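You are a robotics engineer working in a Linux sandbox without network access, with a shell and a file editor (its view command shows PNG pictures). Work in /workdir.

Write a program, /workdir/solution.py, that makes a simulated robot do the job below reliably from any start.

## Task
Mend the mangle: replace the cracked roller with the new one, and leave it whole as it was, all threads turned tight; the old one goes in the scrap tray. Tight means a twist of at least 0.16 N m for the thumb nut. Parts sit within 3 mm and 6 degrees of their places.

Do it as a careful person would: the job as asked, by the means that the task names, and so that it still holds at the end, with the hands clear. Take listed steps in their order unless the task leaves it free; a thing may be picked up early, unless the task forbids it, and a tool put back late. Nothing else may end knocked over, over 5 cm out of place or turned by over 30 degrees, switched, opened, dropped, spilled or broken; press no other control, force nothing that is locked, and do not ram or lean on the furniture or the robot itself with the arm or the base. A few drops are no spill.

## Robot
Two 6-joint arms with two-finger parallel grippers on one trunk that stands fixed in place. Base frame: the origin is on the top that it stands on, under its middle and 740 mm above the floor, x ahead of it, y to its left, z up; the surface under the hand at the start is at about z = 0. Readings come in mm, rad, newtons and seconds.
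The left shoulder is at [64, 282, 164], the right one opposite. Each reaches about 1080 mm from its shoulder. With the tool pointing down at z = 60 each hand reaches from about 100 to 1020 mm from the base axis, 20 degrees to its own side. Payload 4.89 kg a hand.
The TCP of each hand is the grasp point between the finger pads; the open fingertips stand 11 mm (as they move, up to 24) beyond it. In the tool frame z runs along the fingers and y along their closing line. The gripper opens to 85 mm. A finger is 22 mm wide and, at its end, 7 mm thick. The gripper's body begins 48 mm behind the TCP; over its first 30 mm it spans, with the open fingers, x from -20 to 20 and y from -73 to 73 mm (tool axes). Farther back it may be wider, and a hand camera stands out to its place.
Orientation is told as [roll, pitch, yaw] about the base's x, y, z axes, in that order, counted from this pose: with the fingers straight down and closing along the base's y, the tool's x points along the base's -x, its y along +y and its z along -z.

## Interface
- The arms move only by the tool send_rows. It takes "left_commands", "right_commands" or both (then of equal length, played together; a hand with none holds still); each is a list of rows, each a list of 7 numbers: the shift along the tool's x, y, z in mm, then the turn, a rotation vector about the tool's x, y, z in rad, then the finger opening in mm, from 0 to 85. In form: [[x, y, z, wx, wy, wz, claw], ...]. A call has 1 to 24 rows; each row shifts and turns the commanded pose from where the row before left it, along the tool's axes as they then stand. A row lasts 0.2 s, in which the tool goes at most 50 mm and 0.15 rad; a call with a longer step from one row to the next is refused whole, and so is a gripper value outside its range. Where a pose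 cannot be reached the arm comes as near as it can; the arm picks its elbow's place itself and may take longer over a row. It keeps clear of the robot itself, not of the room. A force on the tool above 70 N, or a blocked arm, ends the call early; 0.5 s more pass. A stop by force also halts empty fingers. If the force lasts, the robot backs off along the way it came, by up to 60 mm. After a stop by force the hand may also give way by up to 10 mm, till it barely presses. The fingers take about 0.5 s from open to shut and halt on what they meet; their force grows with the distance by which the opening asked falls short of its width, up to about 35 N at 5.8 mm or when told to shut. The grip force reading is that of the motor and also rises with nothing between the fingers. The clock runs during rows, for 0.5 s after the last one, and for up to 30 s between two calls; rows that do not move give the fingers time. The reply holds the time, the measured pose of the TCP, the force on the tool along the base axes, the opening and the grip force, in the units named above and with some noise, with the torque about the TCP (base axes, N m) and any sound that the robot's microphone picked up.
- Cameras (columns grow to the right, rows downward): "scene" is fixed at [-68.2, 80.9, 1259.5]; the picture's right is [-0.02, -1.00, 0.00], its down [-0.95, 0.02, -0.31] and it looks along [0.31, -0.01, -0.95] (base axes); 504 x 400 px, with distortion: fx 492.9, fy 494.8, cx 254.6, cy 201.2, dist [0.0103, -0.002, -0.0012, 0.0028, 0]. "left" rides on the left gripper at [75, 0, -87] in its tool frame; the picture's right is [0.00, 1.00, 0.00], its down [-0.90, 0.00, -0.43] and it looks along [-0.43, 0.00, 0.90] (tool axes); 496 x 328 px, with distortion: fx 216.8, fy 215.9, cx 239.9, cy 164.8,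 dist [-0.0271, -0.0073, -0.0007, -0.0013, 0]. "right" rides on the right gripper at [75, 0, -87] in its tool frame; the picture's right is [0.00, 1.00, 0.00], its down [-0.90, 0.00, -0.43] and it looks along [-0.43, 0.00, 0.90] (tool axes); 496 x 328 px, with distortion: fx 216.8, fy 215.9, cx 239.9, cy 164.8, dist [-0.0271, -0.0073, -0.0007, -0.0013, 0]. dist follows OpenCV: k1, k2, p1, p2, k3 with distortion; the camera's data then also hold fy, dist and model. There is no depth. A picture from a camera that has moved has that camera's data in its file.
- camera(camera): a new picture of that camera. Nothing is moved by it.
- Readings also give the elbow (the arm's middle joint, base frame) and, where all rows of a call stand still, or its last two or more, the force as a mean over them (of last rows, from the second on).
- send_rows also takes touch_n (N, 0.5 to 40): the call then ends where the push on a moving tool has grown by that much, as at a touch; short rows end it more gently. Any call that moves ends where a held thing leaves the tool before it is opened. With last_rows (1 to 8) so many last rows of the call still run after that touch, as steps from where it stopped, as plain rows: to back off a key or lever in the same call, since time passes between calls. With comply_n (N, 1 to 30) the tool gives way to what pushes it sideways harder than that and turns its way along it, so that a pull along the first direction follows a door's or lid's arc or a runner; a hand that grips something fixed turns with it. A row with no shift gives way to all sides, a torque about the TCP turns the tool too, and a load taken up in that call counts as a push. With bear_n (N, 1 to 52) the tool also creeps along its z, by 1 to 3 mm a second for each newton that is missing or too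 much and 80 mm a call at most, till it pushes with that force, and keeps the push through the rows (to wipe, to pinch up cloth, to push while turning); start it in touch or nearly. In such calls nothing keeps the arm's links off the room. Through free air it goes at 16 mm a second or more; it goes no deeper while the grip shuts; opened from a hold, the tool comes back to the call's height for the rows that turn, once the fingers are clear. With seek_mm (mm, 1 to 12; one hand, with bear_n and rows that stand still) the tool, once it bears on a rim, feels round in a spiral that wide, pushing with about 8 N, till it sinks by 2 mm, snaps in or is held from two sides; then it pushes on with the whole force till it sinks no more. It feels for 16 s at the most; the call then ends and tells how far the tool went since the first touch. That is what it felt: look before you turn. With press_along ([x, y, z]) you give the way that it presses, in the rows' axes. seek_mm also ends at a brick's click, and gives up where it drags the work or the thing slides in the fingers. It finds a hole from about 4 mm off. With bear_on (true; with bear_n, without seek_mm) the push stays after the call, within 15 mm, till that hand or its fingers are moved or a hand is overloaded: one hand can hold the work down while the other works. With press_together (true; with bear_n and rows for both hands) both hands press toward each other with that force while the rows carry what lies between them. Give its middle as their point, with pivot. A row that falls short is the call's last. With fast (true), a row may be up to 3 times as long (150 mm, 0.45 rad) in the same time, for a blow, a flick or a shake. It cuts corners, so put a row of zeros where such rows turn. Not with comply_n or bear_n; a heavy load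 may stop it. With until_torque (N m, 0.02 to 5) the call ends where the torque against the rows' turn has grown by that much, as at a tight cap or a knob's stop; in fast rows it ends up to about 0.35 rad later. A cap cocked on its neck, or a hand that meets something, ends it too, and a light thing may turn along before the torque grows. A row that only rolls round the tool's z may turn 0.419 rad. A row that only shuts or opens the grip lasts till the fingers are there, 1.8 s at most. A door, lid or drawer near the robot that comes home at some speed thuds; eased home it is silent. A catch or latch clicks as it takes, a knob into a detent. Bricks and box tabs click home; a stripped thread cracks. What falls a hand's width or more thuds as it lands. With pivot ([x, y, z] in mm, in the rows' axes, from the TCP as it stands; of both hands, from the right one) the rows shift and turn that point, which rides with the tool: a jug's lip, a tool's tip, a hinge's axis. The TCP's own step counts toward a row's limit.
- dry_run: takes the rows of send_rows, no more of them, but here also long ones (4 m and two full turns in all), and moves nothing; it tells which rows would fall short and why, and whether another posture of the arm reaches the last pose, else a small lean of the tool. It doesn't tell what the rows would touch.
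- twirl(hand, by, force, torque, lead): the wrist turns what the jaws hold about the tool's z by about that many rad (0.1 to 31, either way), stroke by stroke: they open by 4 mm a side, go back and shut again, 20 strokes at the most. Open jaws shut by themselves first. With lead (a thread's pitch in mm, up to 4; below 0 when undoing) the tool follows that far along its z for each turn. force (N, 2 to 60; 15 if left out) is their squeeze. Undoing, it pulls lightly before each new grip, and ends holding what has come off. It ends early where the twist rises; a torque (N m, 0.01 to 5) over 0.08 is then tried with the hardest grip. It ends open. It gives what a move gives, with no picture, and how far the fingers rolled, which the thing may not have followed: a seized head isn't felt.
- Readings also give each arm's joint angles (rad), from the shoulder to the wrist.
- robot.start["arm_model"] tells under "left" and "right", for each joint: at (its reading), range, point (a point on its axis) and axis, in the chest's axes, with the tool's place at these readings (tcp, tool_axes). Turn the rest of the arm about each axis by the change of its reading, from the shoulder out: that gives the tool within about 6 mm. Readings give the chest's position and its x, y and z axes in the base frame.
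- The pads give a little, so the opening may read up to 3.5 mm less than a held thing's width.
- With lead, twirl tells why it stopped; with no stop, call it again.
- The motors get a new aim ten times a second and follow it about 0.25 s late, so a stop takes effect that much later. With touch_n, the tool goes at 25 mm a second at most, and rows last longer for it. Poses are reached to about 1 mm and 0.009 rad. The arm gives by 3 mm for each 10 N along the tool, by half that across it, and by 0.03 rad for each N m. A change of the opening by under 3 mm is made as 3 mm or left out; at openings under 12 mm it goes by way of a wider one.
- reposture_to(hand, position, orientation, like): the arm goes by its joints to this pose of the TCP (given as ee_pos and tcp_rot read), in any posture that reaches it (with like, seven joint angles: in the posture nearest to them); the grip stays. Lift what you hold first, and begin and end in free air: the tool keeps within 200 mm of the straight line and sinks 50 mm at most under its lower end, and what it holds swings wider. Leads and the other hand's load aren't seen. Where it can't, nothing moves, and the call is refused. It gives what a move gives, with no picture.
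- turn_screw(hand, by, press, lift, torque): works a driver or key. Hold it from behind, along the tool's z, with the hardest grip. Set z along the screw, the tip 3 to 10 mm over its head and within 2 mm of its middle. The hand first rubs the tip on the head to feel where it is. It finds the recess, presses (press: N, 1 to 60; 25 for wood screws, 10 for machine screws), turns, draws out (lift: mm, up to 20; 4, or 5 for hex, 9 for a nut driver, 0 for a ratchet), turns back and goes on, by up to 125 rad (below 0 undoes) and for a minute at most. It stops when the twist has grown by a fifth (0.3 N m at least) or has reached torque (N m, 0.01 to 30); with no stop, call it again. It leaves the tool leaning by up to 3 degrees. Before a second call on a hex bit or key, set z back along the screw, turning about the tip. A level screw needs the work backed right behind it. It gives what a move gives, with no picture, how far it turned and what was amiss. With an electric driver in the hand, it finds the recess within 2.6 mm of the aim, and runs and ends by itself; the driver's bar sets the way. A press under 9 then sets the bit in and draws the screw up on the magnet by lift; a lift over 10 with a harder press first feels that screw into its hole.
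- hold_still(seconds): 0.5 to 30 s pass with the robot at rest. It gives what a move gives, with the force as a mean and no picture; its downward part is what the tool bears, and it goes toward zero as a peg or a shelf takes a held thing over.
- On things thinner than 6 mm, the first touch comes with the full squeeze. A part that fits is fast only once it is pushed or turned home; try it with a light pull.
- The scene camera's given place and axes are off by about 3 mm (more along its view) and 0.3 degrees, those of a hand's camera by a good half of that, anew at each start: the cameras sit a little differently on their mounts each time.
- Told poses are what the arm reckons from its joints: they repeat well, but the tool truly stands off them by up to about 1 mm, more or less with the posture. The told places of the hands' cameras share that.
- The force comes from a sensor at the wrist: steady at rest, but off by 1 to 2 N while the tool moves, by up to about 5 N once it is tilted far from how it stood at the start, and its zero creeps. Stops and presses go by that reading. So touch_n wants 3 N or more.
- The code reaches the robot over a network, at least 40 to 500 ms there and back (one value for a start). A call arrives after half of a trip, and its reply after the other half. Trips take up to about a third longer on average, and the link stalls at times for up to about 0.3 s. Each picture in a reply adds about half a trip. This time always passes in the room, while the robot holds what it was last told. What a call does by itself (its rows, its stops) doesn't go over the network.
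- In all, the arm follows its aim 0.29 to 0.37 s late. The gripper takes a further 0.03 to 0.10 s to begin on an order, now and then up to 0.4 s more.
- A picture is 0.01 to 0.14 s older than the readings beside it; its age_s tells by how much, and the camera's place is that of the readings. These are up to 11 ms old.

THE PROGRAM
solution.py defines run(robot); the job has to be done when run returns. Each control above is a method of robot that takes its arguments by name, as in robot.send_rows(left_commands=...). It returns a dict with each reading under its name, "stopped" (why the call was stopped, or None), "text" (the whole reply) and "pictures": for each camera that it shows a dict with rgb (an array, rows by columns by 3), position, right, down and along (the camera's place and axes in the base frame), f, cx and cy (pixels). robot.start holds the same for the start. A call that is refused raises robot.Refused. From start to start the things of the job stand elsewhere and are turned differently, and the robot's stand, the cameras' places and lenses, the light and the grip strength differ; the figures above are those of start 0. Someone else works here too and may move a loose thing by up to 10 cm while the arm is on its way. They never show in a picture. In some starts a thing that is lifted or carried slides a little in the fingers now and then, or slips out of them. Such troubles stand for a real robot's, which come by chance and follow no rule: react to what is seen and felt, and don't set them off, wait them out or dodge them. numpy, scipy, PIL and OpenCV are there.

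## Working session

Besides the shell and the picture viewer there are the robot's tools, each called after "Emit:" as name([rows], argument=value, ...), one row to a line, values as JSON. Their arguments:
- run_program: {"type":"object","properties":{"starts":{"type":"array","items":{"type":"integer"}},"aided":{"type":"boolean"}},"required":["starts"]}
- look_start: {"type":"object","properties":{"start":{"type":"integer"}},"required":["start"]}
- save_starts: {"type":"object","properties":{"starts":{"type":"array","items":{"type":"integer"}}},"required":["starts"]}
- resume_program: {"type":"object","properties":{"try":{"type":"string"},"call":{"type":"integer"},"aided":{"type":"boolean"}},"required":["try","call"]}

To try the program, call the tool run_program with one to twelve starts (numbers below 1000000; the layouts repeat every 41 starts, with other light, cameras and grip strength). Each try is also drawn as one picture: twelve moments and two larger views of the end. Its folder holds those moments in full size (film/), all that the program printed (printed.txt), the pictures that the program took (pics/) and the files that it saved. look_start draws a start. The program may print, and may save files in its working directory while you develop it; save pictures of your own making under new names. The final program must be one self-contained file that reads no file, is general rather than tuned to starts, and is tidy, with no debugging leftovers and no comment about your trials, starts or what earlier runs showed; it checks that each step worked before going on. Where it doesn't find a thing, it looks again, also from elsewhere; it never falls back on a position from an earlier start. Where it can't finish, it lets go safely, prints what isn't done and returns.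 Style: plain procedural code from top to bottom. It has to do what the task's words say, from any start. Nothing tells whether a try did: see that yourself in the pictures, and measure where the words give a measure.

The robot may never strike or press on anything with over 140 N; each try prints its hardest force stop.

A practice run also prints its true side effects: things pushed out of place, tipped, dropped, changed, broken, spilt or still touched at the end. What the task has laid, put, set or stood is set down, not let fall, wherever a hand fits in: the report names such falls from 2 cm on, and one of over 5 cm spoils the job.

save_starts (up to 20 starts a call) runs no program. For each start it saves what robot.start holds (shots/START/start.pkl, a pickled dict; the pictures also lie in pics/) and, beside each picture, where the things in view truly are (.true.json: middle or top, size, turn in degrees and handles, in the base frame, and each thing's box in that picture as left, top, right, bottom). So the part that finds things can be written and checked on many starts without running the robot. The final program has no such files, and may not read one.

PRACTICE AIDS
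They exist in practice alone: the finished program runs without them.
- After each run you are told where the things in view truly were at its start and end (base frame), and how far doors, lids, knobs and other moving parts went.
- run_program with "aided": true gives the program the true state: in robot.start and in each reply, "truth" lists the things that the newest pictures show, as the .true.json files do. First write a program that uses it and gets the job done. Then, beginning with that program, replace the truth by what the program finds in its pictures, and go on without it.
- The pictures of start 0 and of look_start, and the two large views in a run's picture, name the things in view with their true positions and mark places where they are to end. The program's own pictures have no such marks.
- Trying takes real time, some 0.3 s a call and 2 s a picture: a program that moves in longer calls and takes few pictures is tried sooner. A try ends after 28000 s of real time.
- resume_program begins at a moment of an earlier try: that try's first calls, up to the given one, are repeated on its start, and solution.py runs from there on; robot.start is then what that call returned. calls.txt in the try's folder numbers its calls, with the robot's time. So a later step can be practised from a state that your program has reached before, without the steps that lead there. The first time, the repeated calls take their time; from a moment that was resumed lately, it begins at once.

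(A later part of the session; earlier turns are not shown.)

View /workdir/runs/048_start600014/film.png

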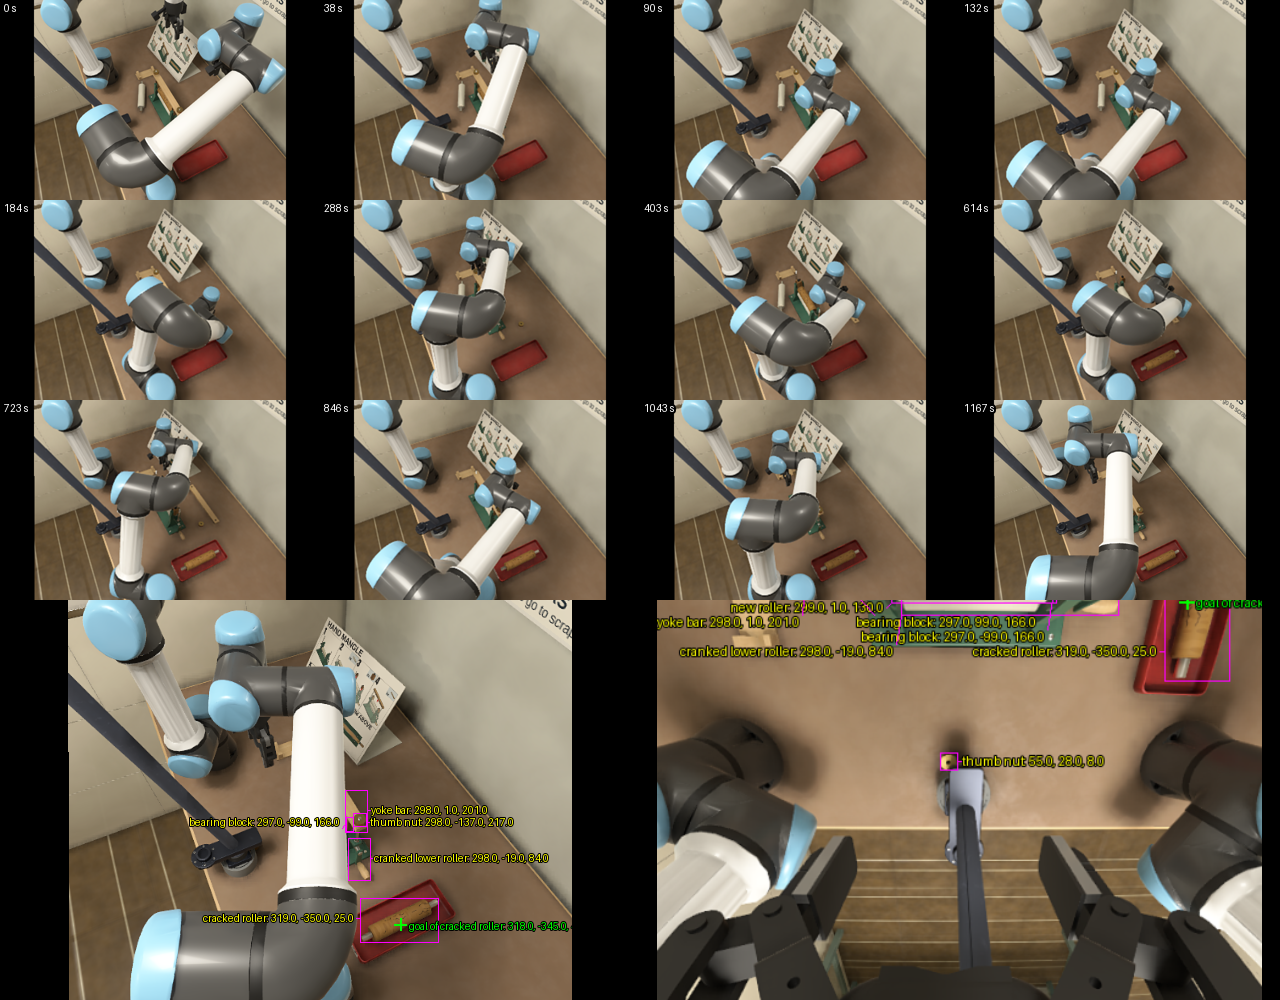

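```bash
cd /workdir; sed -n 520,1080p solution.py
```

```text
                       turns=21, share=0.35, rests=(UPRIGHT,), grip=8, free=55, bias=ORIGIN),
    'new roller': dict(model=ROLLER, size=(226, 42, 42), colours=('cream', 'glare'),
                       turns=21, share=0.4, rests=(UPRIGHT,), grip=8, free=55, bias=ORIGIN),
    'tray': dict(model=TRAY, size=(280, 115, 30), colours=('red',), turns=15, rests=(UPRIGHT,)),
    'cradle': dict(model=CRADLE, size=(140, 60, 26), colours=('wood', 'glare'), turns=15, rests=(UPRIGHT,)),
    'plate': dict(size=(282, 110, 12), colours=('green',), turns=15, rests=(UPRIGHT,)),
}
KINDS = {kind: {'kind': kind, 'coloured': entry['size'], **entry} for kind, entry in KINDS.items()}


def shares(view, *colours):
    if 'shares' not in view:
        view['shares'] = colour_shares(view)
    return view['free'] * sum(view['shares'][colour] for colour in colours)


def cast(view, pixels, height):
    """Where the rays through these pixels come down to a height."""
    rays = np.c_[(pixels - view['centre']) / view['focal'], np.ones(len(pixels))] @ view['axes'].T
    return (view['position'] + rays * (height - view['position'][2]) / np.minimum(rays[:, 2:], -1e-3))[:, :2]


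def ground_under(view):
    """Where each pixel's ray comes down to the table's height."""
    return cast(view, np.argwhere(view['free'] >= 0)[:, ::-1], 0).reshape(*view['free'].shape, 2)


def table_tint(view):
    """The table's tint in this camera, from the stretch right in front of the robot."""
    ahead = (np.abs(ground_under(view) - (300, 0)) < (170, 450)).all(axis=2) & (view['free'] > 0)
    tint = tints(view)[ahead]
    return commonest(tint, np.median(tint, axis=0))


def table_bounds(views):
    """The lowest and the highest x and y at which the views show the table's top."""
    masks = [cv2.morphologyEx(np.uint8(shares(view, 'table') > 0.5), cv2.MORPH_OPEN, np.ones((9, 9))) for view in views]
    points = np.vstack([cast(view, np.argwhere(mask)[:, ::-1], 0) for view, mask in zip(views, masks)])
    if len(points) < 1000:
        raise Stuck('the table is not to be seen')
    return np.percentile(points, [0.03, 99.97], axis=0)


def colour_layers(view, colours, hidden):
    """Where the colours show, and where they could show: over the table and beside the hidden boxes."""
    free, ground = view['free'].copy(), ground_under(view)
    low, high = world['table']
    free[((ground < (NEAREST_X, low[1])) | (ground > high - (8, 12))).any(axis=2)] = 0
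    for solid in hidden:
        fill_hull(free, view, corners(solid), 0)
    return np.dstack([free * shares(view, *colours), free])


def colour_score(layered, size, rest, places):
    """How well a box at each of these places (x, y, z, slope, yaw) is filled, and not overrun, by the colour."""
    half = np.array(size) / 2
    inner = half - np.minimum(0.3 * half, 5)
    inside = np.stack(np.meshgrid(*[np.linspace(-h, h, int(np.clip(h / 8 + 2, 2, 8))) for h in inner]), -1)
    inside = inside.reshape(-1, 3) @ rest.T
    a, b, c = np.abs(rest) @ half
    rim = np.array([point for t in np.linspace(-0.7, 0.7, 5) for sign in (-1, 1)
                    for point in ((t * a, sign * (b + 5), c), (sign * (a + 5), t * b, c))])
    points = np.vstack([inside, rim, rim * (1, 1, -1)])
    points = places[:, None, :3] + points @ Rotation.from_euler('yz', places[:, 3:]).inv().as_matrix()
    score = 0
    for view, layers in layered:
        values = sample(layers, project(view, points))
        filled, seen = values[:, :len(inside)].mean(axis=1).T
        overrun = values[:, len(inside):, 0].reshape(len(places), 2, -1).min(axis=1).mean(axis=1)
        score += (2 * filled / (1 + seen) - 0.8 * overrun) / len(layered)
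    return score


def best_places(layered, size, rest, places, step):
    """The best few of these places, each refined in ever smaller steps, as scores with poses."""
    if len(places) == 0:
        return []
    scores = np.concatenate([colour_score(layered, size, rest, part)
                             for part in np.array_split(places, len(places) // 5000 + 1)])
    steps = np.array(list(itertools.product(*[np.unique(np.arange(-2, 3) * width) for width in step])))
    peaks, found = [], []
    for _ in range(4):
        if scores.max() < 0.2:
            break
        place = places[scores.argmax()]
        scores[np.linalg.norm(places[:, :3] - place[:3], axis=1) < min((np.abs(rest) @ size)[:2].max() / 2, 45)] = 0
        for shrink in (1.0, 0.7, 0.4, 0.2):
            tries = place + steps * shrink
            merit = colour_score(layered, size, rest, tries)
            place = tries[merit > merit.max() - 0.005].mean(axis=0)
        if not any(np.linalg.norm((place - peak)[:3]) < 3 and abs(np.sin(place[4] - peak[4])) < 0.15 for peak in peaks):
            peaks.append(place)
            found.append((merit.max(), (place[:3], spin(Z * place[4]) @ spin(Y * place[3]) @ rest)))
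    return found


def search(view, thing, hidden=(), near=None, radius=150.0, floor=0.0):
    """Rough poses of a thing that rests at the height floor, best first, each with its score."""
    layers = colour_layers(view, thing['colours'], hidden)
    pixels = np.argwhere(layers[..., 0] > 0.5)[:, ::-1]
    size, found = thing['coloured'], []
    for rest in thing['rests']:
        half = np.abs(rest) @ size / 2
        pitch, height, turn = half[:2].min() / 3, floor + half[2], 2 * PI / thing['turns']
        seeds = cast(view, pixels, height)
        if near is not None:
            seeds = seeds[np.linalg.norm(seeds - near[:2], axis=1) < radius]
        seeds = np.unique((seeds / pitch).round(), axis=0) * pitch
        places = np.array([(x, y, height, 0, turn * i)
                           for x, y in seeds[::len(seeds) // 1200 + 1] for i in range(thing['turns'])])
        found += best_places([(view, layers)], size, rest, places, (pitch, pitch, 0, 0, turn / 2))
    return sorted(found, key=lambda entry: -entry[0])


def is_possible(thing, pose):
    """Whether a thing could have this pose without going through the table or the mangle."""
    spheres = placed(filling(thing), *pose)
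    return lowest(spheres) > -10 and gap(spheres * (1, 1, 1, 0), stack(world['fixed'])) > -10


def search_leaning(layered, thing, near):
    """Rough poses of a long thing that may lie at any height and slope, from views of several sides."""
    grid = np.mgrid[-220:221:12, -220:221:12, 10:260:12].reshape(3, -1).T + near * (1, 1, 0)
    filled, seen = np.sum([sample(layers, project(view, grid)) for view, layers in layered], axis=0).T
    stacked = stack(world['fixed'])
    seeds = [point for point in grid[(seen > 1.5) & (filled > 0.6 * seen)] if gap(np.c_[[point], 0], stacked) > 3]
    places = np.array([(*seed, slope, yaw) for seed in seeds[::len(seeds) // 1500 + 1]
                       for slope in np.arange(0.1, 1.2, 0.2) if np.sin(slope) * thing['size'][0] / 2 < seed[2] + 10
                       for yaw in np.arange(0, 2 * PI, PI / 12.5)])
    return best_places(layered, thing['coloured'], UPRIGHT, places, (5, 5, 6, 0.06, 0.06))


def fit_thing(views, thing, pose, sideways, upward, yaw, reaches=(6, 5, 4, 3, 2, 2)):
    """Fit a resting thing's outline; the doubts are given along the base's axes."""
    share_out = np.abs(pose[1].T)
    slack = np.r_[share_out @ (sideways, sideways, upward), share_out @ (0, 0, yaw)]
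    (p, R), share = fit_pose(views, thing['model'], pose, slack, reaches)
    R = spin(Z * Rotation.from_matrix(R @ pose[1].T).as_rotvec()[2]) @ pose[1]
    return (np.r_[p[:2], max(p[2], half_height(thing, R))], R), share


def leaflet_boxes(views):
    """Boxes for the leaflet, a tent of card, from the long line in which its front meets the table."""
    points = []
    for view in views:
        card = np.uint8(colour_layers(view, ('cream', 'glare'), ())[..., 0] > 0.5)
        card = cv2.morphologyEx(card, cv2.MORPH_OPEN, np.ones((5, 5)))
        beside = cv2.dilate(np.uint8(shares(view, 'table') > 0.5), np.ones((3, 3)))
        points.append(cast(view, np.argwhere(card & beside)[:, ::-1], 0))
    points = np.vstack(points + [np.zeros((1, 2))])
    best = points[:0]
    for yaw in np.arange(-0.7, 0.7, 0.012):
        depth = points @ heading(yaw)[:2]
        for level in np.unique((depth / 4).round()) * 4:
            inliers = points[np.abs(depth - level) < 4]
            if len(inliers) > len(best):
                best, R, front = inliers, spin(Z * yaw), level
    across = np.sort(best @ R[:2, 1])
    across = max(np.split(across, np.flatnonzero(np.diff(across) > 120) + 1), key=len)
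    if np.ptp(across) < 250:
        return []
    foot, width = R @ (front, (across[0] + across[-1]) / 2, 0), 420 + abs(420 - np.ptp(across))
    return [box(foot + R @ (70, 0, 131), R @ spin(Y * 0.46), (8, width, 296)),
            box(foot + R @ (162, 0, 133), R, (64, width, 266)), box(foot + R @ (115, 0, 40), R, (150, width, 80))]


# ---------------------------------------------------------------- what stands where

def add_thing(kind, name, seat=None):
    """A thing is at 'seat', 'table', 'tray' or 'perch' (lying on something); or at None while held or lost."""
    thing = dict(KINDS[kind], name=name, seat=seat, pose=seat, at='seat' if seat else None)
    world['things'].append(thing)
    return thing


def is_long(thing):
    return thing['size'][0] > 100


def half_height(thing, R):
    return np.abs(R[2]) @ thing['size'] / 2


def top(solid):
    centre, R, half = solid
    return centre[2] + np.abs(R[2]) @ half


def solids(thing):
    p, R = thing['pose']
    return [box(p + R @ centre, R, size) for centre, size in thing['model']['boxes']]


def known_boxes(*left_out):
    return world['fixed'] + [solid for thing in world['things'] if thing['at'] and thing['name'] not in left_out
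                             for solid in solids(thing)]


def obstacles(thing):
    """The stacked boxes that rise above what a thing rests on."""
    p, R = thing['pose']
    return stack([solid for solid in known_boxes(thing['name']) if top(solid) > p[2] - half_height(thing, R) + 3])


def mangle_boxes(crank_sides):
    """The mangle's plate, lower roller and crank, and on either side its post with the foot, bracket and rod."""
    pieces, R = [(0, 0, 6, 110, 290, PLATE_TOP, 0)], spin(Z * world['yaw'])
    for side in crank_sides:
        pieces += [(0, side * 137, 88, 18, 56, 18, 0), (0, side * 160, 58, 20, 8, 82, 0),
                   (0, side * 190, 31, 24, 54, 24, 0)]
    for side in (-1, 1):
        pieces += [(0, side * BLOCK_V, 88, 60, 18, 154, 0), (0, side * 128, 108, 26, 42, 18, 0),
                   (0, side * ROD_V, 170, 8, 8, 120, 0)]
        pieces += [(out * 30, side * BLOCK_V, 33, 17, 18, 52, -out * 0.34) for out in (-1, 1)]
    boxes = [box(on_mangle(*piece[:3]), R @ spin(Y * piece[6]), piece[3:6]) for piece in pieces]
    return boxes + drum_boxes(on_mangle(0, 0, 88), R @ ON_SIDE, 43, 182)


def filling(thing):
    """Spheres that fill a thing, in its own axes."""
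    spheres = []
    for centre, size in thing['model']['boxes']:
        radius = min(size) / 2
        grid = [np.linspace(-reach, reach, int(np.ceil(reach / 9)) + 1) for reach in np.array(size) / 2 - radius]
        spheres += [(*np.add(centre, point), radius) for point in itertools.product(*grid)]
    return np.array(spheres)


def carried_spheres(load):
    """The held thing in the tool's axes, as it was taken and as it may slide."""
    spheres = placed(filling(load['thing']), load['offset'], load['turn'])
    return np.vstack([spheres, spheres + (0, 0, 10, 0)])


# ---------------------------------------------------------------- travelling

def least_room(hand, poses, jaw, stacked, carried=None):
    """The least room along a way. A way may stretch the arm further than a goal may, so that no goal is a dead end."""
    return min(clearance(hand, *pose, jaw, stacked, carried, stretch=4)
               for start, goal in zip(poses, poses[1:]) for pose in path(hand, start, goal, 20))


def route(hand, start, goal, jaw):
    """Poses that lead up, across and down again, no higher than needed; None if there is no clear way."""
    jaw_now = world['jaw'][hand]
    around = stack(known_boxes()), carried_spheres(world['load']) if world['load'] else None
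    leaving = max(0, 5 - least_room(hand, [start, start], jaw_now, *around))
    arriving = max(0, 5 - least_room(hand, [goal, goal], jaw, *around))
    best, best_merit = None, -10.0
    for height, bulge in itertools.product(np.arange(max(min(start[0][2], goal[0][2]), 140), 660, 25), (0, 130, 260)):
        raised, over = [(np.r_[q[:2], max(q[2], height)], Q) for q, Q in (start, goal)]
        halves = path(hand, raised, over, 20)
        middle = halves[len(halves) // 2]
        across = [raised, (middle[0] + bulge * X, middle[1]), over] if bulge else [raised, over]
        merit = min(least_room(hand, across, jaw, *around) - 15, 5) - (height + bulge) / 200
        if merit > best_merit:
            upright = min(least_room(hand, [start, raised], jaw_now, *around) + leaving,
                          least_room(hand, [over, goal], jaw, *around) + arriving)
            merit -= 3 * max(0, 4 - upright)
            if merit > best_merit:
                best, best_merit = across, merit
        if best_merit > 5 - height / 200:
            break
    return best


def stand_by(hand):
    if world['busy'] == hand:
        ready = any(travel(hand, *ready_pose(hand), 85) for _ in range(2))
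        if not (ready and move(hand, *standby_pose(hand))):
            raise Stuck(f'the {hand} hand cannot get clear')
        world['busy'] = None


def travel(hand, p, R, jaw=None):
    """Take a hand to a pose while the other one stands by. Returns whether it arrived."""
    if world['busy'] != hand:
        stand_by(other(hand))
        world['busy'] = hand
        move(hand, *ready_pose(hand))
    jaw = world['jaw'][hand] if jaw is None else jaw
    poses = route(hand, world['aim'][hand], (p, R), jaw)
    if poses is None:
        legs = route(hand, world['aim'][hand], ready_pose(hand), jaw), route(hand, ready_pose(hand), (p, R), jaw)
        poses = all(legs) and legs[0] + legs[1]
    for count, pose in enumerate(poses or ()):
        start = world['aim'][hand]
        if not move(hand, *pose, jaw if count else None):
            world['bumps'] += touched()
            move(hand, *start, step=20)
            if world['bumps'] > 2:
                raise Stuck('something unseen is in the way of the arms')
            return False
    return bool(poses) and move_exactly(hand, p, R, jaw, within=1.5)


# ---------------------------------------------------------------- choosing grasps and places

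# What a grasp may have, either way: pitches, rolls, shifts along the thing, and skews that the jaws take out.
SLANTS = (0.35, PI / 4, 1.0, 1.2, 1.35)
STYLES = {
    'square': ((), (), (), ()),
    'nut': (SLANTS, (0.25,), (), (0.25, 0.5)),
    'block': (SLANTS, (0.25,), (14,), (0.25, 0.5)),
    'yoke': ((0.3, 0.55), (0.2,), (30, 60, 95, 125), ()),
    'yoke to seat': ((), (), (15,), ()),
    'roller': ((0.35,), (0.2, 0.4, 0.6, 0.85), (15, 35, 55), ()),
    'roller to seat': ((), (0.2, 0.4, 0.6), (15,), ()),
}


def parking(thing):
    """Other free places on the table (cost, foot, yaw), the near and roomy ones first."""
    new_roller = [(centre, R, half + 45) for rival in world['things'] if rival['kind'] == 'new roller'
                  and rival['at'] in ('table', 'perch') and rival is not thing for centre, R, half in solids(rival)]
    stacked = stack(known_boxes(thing['name']) + new_roller + world['blocked'])
    (_, right), (far, left) = world['table']
    reach = max(thing['size'][0] / 2 - 18, 0)
    footprint = np.array([(x, 0, 20, 20) for x in np.linspace(-reach, reach, int(reach / 12) + 1)])
    places = []
    for yaw in world['yaw'] + np.array([0, PI / 2]):
        R = spin(Z * yaw)
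        for x, y in itertools.product(np.arange(230, far - 90, 30), np.arange(right + 200, left - 200, 30)):
            foot = np.array([x, y, 0])
            room = gap(placed(footprint, foot, R), stacked)
            if room > 45 and apart(foot, thing['pose'][0]) > 40:
                cost = (apart(foot, thing['pose'][0]) + apart(foot, thing['seat'][0])) / 200 - min(room, 65) / 30
                cost += max(0, x + 190 - far) / 40
                places += [(cost, foot, yaw), (cost, foot, yaw - PI)]
    places.sort(key=lambda place: place[0])
    return [(0, foot, yaw) for _, foot, yaw in places[:600]]


def places_for(thing, goal):
    """The ways (cost, foot, the tool's yaw) to set a thing down at its 'seat', in the 'tray' or on the 'table'."""
    if goal == 'table':
        return parking(thing)
    p, R = thing['seat'] if goal == 'seat' else world['tray']['pose']
    foot = np.r_[p[:2], p[2] - thing['size'][2] / 2 if goal == 'seat' else TRAY_FLOOR]
    turns = (0, PI, PI / 2, -PI / 2) if thing['kind'] == 'nut' else (0, PI)
    return [(0 if is_long(thing) or not turn else 2, foot, bearing(R[:, 0]) + turn) for turn in turns]


def choose_place(hand, load, goal, places):
    """The cheapest of the places that the hand can reach with this load: its cost, and the thing's pose there."""
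    thing = load['thing']
    stacked, carried = stack(known_boxes(thing['name'])), carried_spheres(load)
    best = None
    for cost, foot, yaw in places:
        R = tool_axes(yaw, *load['laid']) @ load['level']
        tool = R @ load['turn'].T
        centre = foot + half_height(thing, R) * Z
        tips = lowest(hand_spheres(centre - tool @ load['offset'], tool, load['width'])[:8])
        centre += max(0, 1 - tips) * Z
        p = centre - tool @ load['offset']
        if goal == 'seat':
            room = clearance(hand, p + (thing['free'] + 12) * Z, tool, 32, stacked, carried) + 8
            cost += 3 * (thing['kind'] in ('block', 'yoke') and R[:, 0] @ thing['seat'][1][:, 0] < 0)
        else:
            room = min([clearance(hand, p - back * tool[:, 2], tool, load['jaw'], stacked) for back in (0, 45)]
                       + [clearance(hand, p + up * Z, tool, 32, stacked, carried) for up in (60, 130, 200)])
        if goal == 'table' and room > 12:
            ready = R[2, 2] > 0.7 or is_long(thing)
            again = tool_axes(yaw) if ready else tool_axes(yaw if R[2, 2] < -0.7 else bearing(R[:, 2]), PI / 4)
            leeway = 15 * heading(bearing(centre - world['shoulder'][world['main']]))
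            room = min(clearance(world['main'], spot - back * again[:, 2], again, load['jaw'], stacked)
                       for spot in (centre - leeway, centre + leeway)
                       for back in ((thing['grip'],) if ready else (30, 130)))
        if room > (12 if goal == 'table' else 3) and (best is None or cost < best[0]):
            best = cost, (centre, R)
            if cost == 0:
                break
    return best


def grasp_styles(thing, goal):
    """Ways to take a thing (cost, hand, yaw, pitch, roll, shift along it, skew, spare opening), cheapest first."""
    R, kind, seated = thing['pose'][1], thing['kind'], thing['at'] == 'seat'
    flat, plain = abs(R[2, 2]) > 0.7 or is_long(thing), seated or goal == 'seat'
    hands = (world['main'],) if seated or (plain and kind != 'new roller') else HANDS
    disc = kind == 'nut' and flat
    count = 24 if disc else 2 if plain or is_long(thing) else 4
    yaws = bearing(R[:, 0] if flat else R[:, 2]) + np.arange(count) * 2 * PI / count
    name = 'square' if seated or (plain and not is_long(thing)) else kind.split()[-1] + ' to seat' * plain
    choices = [{0, *sizes, *np.negative(sizes)} for sizes in STYLES[name]]
    styles = []
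    for hand, yaw, pitch, roll, shift, skew, spare in itertools.product(hands, yaws, *choices, (16, 10)):
        if (disc and skew) or abs(shift) > np.abs(heading(yaw) @ R) @ thing['size'] / 2 - 8:
            continue
        turn = abs(wrap(yaw + skew - bearing(R[:, 0] if seated else -world['aim'][hand][1][:, 0])))
        cost = (hand != world['main']) + turn / 3 + 5 * abs(pitch) + 8 * abs(roll) + abs(shift) / 7 + (16 - spare) / 3
        if R[2, 2] < 0.7 and not is_long(thing) and not rights_it(thing, yaw, pitch):
            cost += 15
        styles.append((cost + 16 * abs(skew), hand, yaw, pitch, roll, shift, skew, spare))
    return sorted(styles)


def rights_it(thing, yaw, pitch):
    """Whether a thing taken at this pitch, and set down at the opposite one, comes a quarter turn nearer upright."""
    up = thing['pose'][1][:, 2]
    return abs(pitch) == PI / 4 and (spin(-2 * pitch * heading(yaw + PI / 2)) @ up)[2] > up[2] + 0.5


def make_grasp(thing, hand, yaw, pitch, roll, shift, skew, spare):
    """The tool's pose for a style of grasp, how the thing will then sit in the hand, and how it is laid down."""
    centre, R = thing['pose']
    below = half_height(thing, R)
    sloped = spin(-np.arcsin(R[2, 0]) * heading(bearing(R[:, 0]) + PI / 2)) if is_long(thing) else UPRIGHT
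    R, tool = sloped.T @ R, tool_axes(yaw, pitch)
    if 'roller' in thing['kind'] or (thing['kind'] == 'nut' and abs(R[2, 2]) > 0.7):
        R = spin(Z * yaw) @ (UPRIGHT if R[2, 2] > 0 else UPSIDE_DOWN)
    width, span = (np.abs(heading(yaw + askew + PI / 2) @ R) @ thing['size'] for askew in (0, skew))
    depth = thing['grip'] if R[2, 2] > 0.7 and not pitch else min(thing['grip'], 16.5)
    turn, offset = tool.T @ R, depth * Z - shift * heading(yaw) @ tool
    tool = sloped @ spin(skew * Z) @ spin(roll * heading(yaw)) @ tool
    tipped = 0.7 * (is_long(thing) and R[2, 2] < 0.7)
    laid = -pitch if rights_it(thing, yaw, pitch) else np.clip(pitch, -1.1, 1.1), tipped
    for axes, height in ((tool, below), (tool_axes(yaw, *laid), half_height(thing, tool_axes(yaw, *laid) @ turn))):
        tips = min(lowest(hand_spheres(-axes @ offset, axes, jaw)[:8]) for jaw in (width, span + spare))
        up = axes[2] * (1, 0, 1)
        offset -= max(0, 2.5 - height - tips) * up / (up @ up)
    return dict(thing=thing, hand=hand, p=centre - tool @ offset, R=tool, width=width, jaw=span + spare,
                offset=offset, turn=turn, level=turn, laid=laid)


def way_out(grasp, stacked):
    """Shifts that take a grasped thing into the open: straight up, or first to one side. None if neither is clear."""
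    thing, hand, width = grasp['thing'], grasp['hand'], grasp['width']
    if thing['at'] == 'seat':
        return [(thing['free'] + 2) * Z]
    held = placed(filling(thing), grasp['offset'], grasp['turn'])
    core = held - (0, 0, 0, max(0, 4 - gap(placed(held, grasp['p'], grasp['R']), stacked)))
    sides = [heading(bearing(grasp['R'][:, 1]) + eighth * PI / 4) for eighth in range(8)]
    best, best_merit = None, -np.inf
    for far, side, up in [(0, X, 13), *itertools.product((40, 90, 160), sides, (45, 13, 4))]:
        cost = far / 45 + (up < 10)
        least = max(1, best_merit + cost)
        shifts = [up * Z, up * Z + far * side, 45 * Z + far * side]
        poses = [(grasp['p'] + shift, grasp['R']) for shift in shifts + [240 * Z + far * side]]
        room = min(clearance(hand, *poses[-1], width, stacked, carried_spheres(grasp)) - 8, 8) if least < 8 else 0
        if room > least:
            room = min(room, least_room(hand, poses, width, stacked, core))
        if room > least:
            best, best_merit = shifts if far else shifts[2:], room - cost
    return best


def plan(thing, goal, failed):
    """The best grasp that takes a thing to a goal, or None. Styles that have failed are put last."""
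    if goal == 'seat' and (thing['pose'][1][2, 2] < 0.98 or thing['at'] == 'seat'):
        return None
    stacked, places = obstacles(thing), places_for(thing, goal)
    backs = (45,) if thing['at'] == 'seat' else (0, 20, 45, 110)
    best, best_merit = None, -np.inf
    for cost, hand, *style in grasp_styles(thing, goal):
        if 14 - cost <= best_merit:
            break
        grasp = make_grasp(thing, hand, *style)
        p, tool = grasp['p'], grasp['R']
        cost += 4 * sum(hand == tried['hand'] and np.linalg.norm(p - tried['p']) < 6
                        and np.abs(tool - tried['R']).max() < 0.15 for tried in failed)
        room = 14
        for back in backs:
            if room > max(2, best_merit + cost):
                room = min(room, clearance(hand, p - back * tool[:, 2], tool, grasp['jaw'], stacked))
        if room > max(2, best_merit + cost):
            grasp['way'] = way_out(grasp, stacked)
            place = grasp['way'] and choose_place(hand, grasp, goal, places)
            if place and room - cost - place[0] > best_merit:
                best, best_merit = dict(grasp, goal=goal), room - cost - place[0]
    return best


# ---------------------------------------------------------------- looking for things

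def look(hand):
    picture = world['robot'].camera(camera=hand)['pictures'][hand]
    return make_view(picture, hand, measured(hand), reading(hand, 'opening'))


def tour(near):
    """Views from all over the table, beginning near a point."""
    stops = sorted(itertools.product((230, 430, 600), (-640, -320, 0, 320, 640)), key=lambda stop: apart(near, stop))
    for turned, (x, y) in itertools.product((False, True), stops):
        p, R = np.array([x, y, 400.0]), tool_axes(-np.copysign(PI / 2, y) * turned)
        for hand in HANDS[::-1] if y > 0 else HANDS:
            if clearance(hand, p, R, 85, stack(known_boxes())) > 20 and travel(hand, p, R, 85):
                yield look(hand)
                break


def arm_bases():
    return [solid for shoulder in world['shoulder'].values()
            for solid in drum_boxes(shoulder * (1, 1, 0.5), UPRIGHT, 136, shoulder[2])]


def hiding(thing, floor=0.0):
    """Boxes for what could be taken for the thing, or stand in front of it."""
    boxes = known_boxes(thing['name'], 'the scrap tray', 'the cradle' if thing['kind'] == 'new roller' else '')
    boxes += arm_bases()
    return [(centre, R, half + 1.5) for centre, R, half in boxes if top((centre, R, half)) > floor + PLATE_TOP]


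def make_out(thing, views, least, **where):
    """The pose at which a large thing's colour shows best. While it shows too little, more views are taken.

    Glare on the table has the new roller's colour, so its outline counts as well."""
    hidden = hiding(thing, where.get('floor', 0))
    found = [entry for view in views for entry in search(view, thing, hidden, **where)]
    more = tour(world['origin'])
    while not any(score > least for score, _ in found):
        view = next(more, None)
        if view is None:
            raise Stuck(f"{thing['name']} is not to be found")
        views.append(view)
        found = search(view, thing, hidden, **where)
    if thing['kind'] == 'new roller':
        found = [(score + fit_thing(views, thing, pose, 6, 6, 0.3)[1], pose) for score, pose in found if score > least]
    return max(found, key=lambda entry: entry[0])[1]


def look_down_on(p, yaw, lowest_height=190, leeway=4):
    """A close view of a point, from where the hand has room to rise and as little as may be stands in the way.

    The camera looks along yaw, give or take leeway eighths of a turn; it leans only to see under something."""
    stacked = stack(known_boxes())
    screens = stack([solid for solid in known_boxes() if top(solid) > p[2] + 45] + world['fixed'][:1] + arm_bases())
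    stands = [(lowest_height + up, back, 0, (up + back) / 30) for up in (0, 70, 150) for back in (0, 70, 140)]
    stands += [(far * 0.75, far * 0.65, -0.4, far / 30) for far in (170, 230)]
    options = []
    for hand, eighths, (height, back, pitch, cost) in itertools.product(HANDS, range(-leeway, leeway + 1), stands):
        turn = yaw + eighths * PI / 4
        q, R = p + height * Z - back * heading(turn), tool_axes(turn, pitch)
        eye = q + R @ world['mount'][hand][0]
        ray = np.c_[np.linspace(p + 12 * Z, eye, 16), np.linspace(16, 4, 16)]
        cost += (0, 1.5, 0.7, 1.5)[eighths % 4] - min(gap(ray[1:], screens), 5)
        cost += 8 * sum(apart(eye, tried) < 70 for tried in world['looked in vain'])
        cost += abs(wrap(turn - bearing(-world['aim'][hand][1][:, 0]))) / 5 + 2 * (hand != world['main'])
        options.append((cost, hand, q, R))
    for _, hand, q, R in sorted(options, key=lambda option: option[0]):
        room = min(clearance(hand, np.r_[q[:2], z], R, 85, stacked) for z in (q[2], max(q[2], 280)))
        if q[0] > NEAREST_X and room > 15 and travel(hand, q, R, 85):
            return look(hand)
    return None


def ledges():
    """Boxes on which a small thing may come to lie: the mangle's plate, the tray's floor and the yoke."""
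    p, R = world['tray']['pose']
    return [world['fixed'][0], box(np.r_[p[:2], 0], R, (272, 107, 2 * TRAY_FLOOR))] + [
        solids(thing)[0] for thing in world['things'] if thing['kind'] == 'yoke' and thing['at'] == 'seat']


def floor_under(p):
    return max([0] + [top((centre, R, half)) for centre, R, half in ledges()
                      if (np.abs((p - centre) @ R) < half)[:2].all() and top((centre, R, half)) < p[2] + 10])


def variants(thing, p, R):
    """Poses that the colours alone cannot tell apart."""
    if is_long(thing):
```

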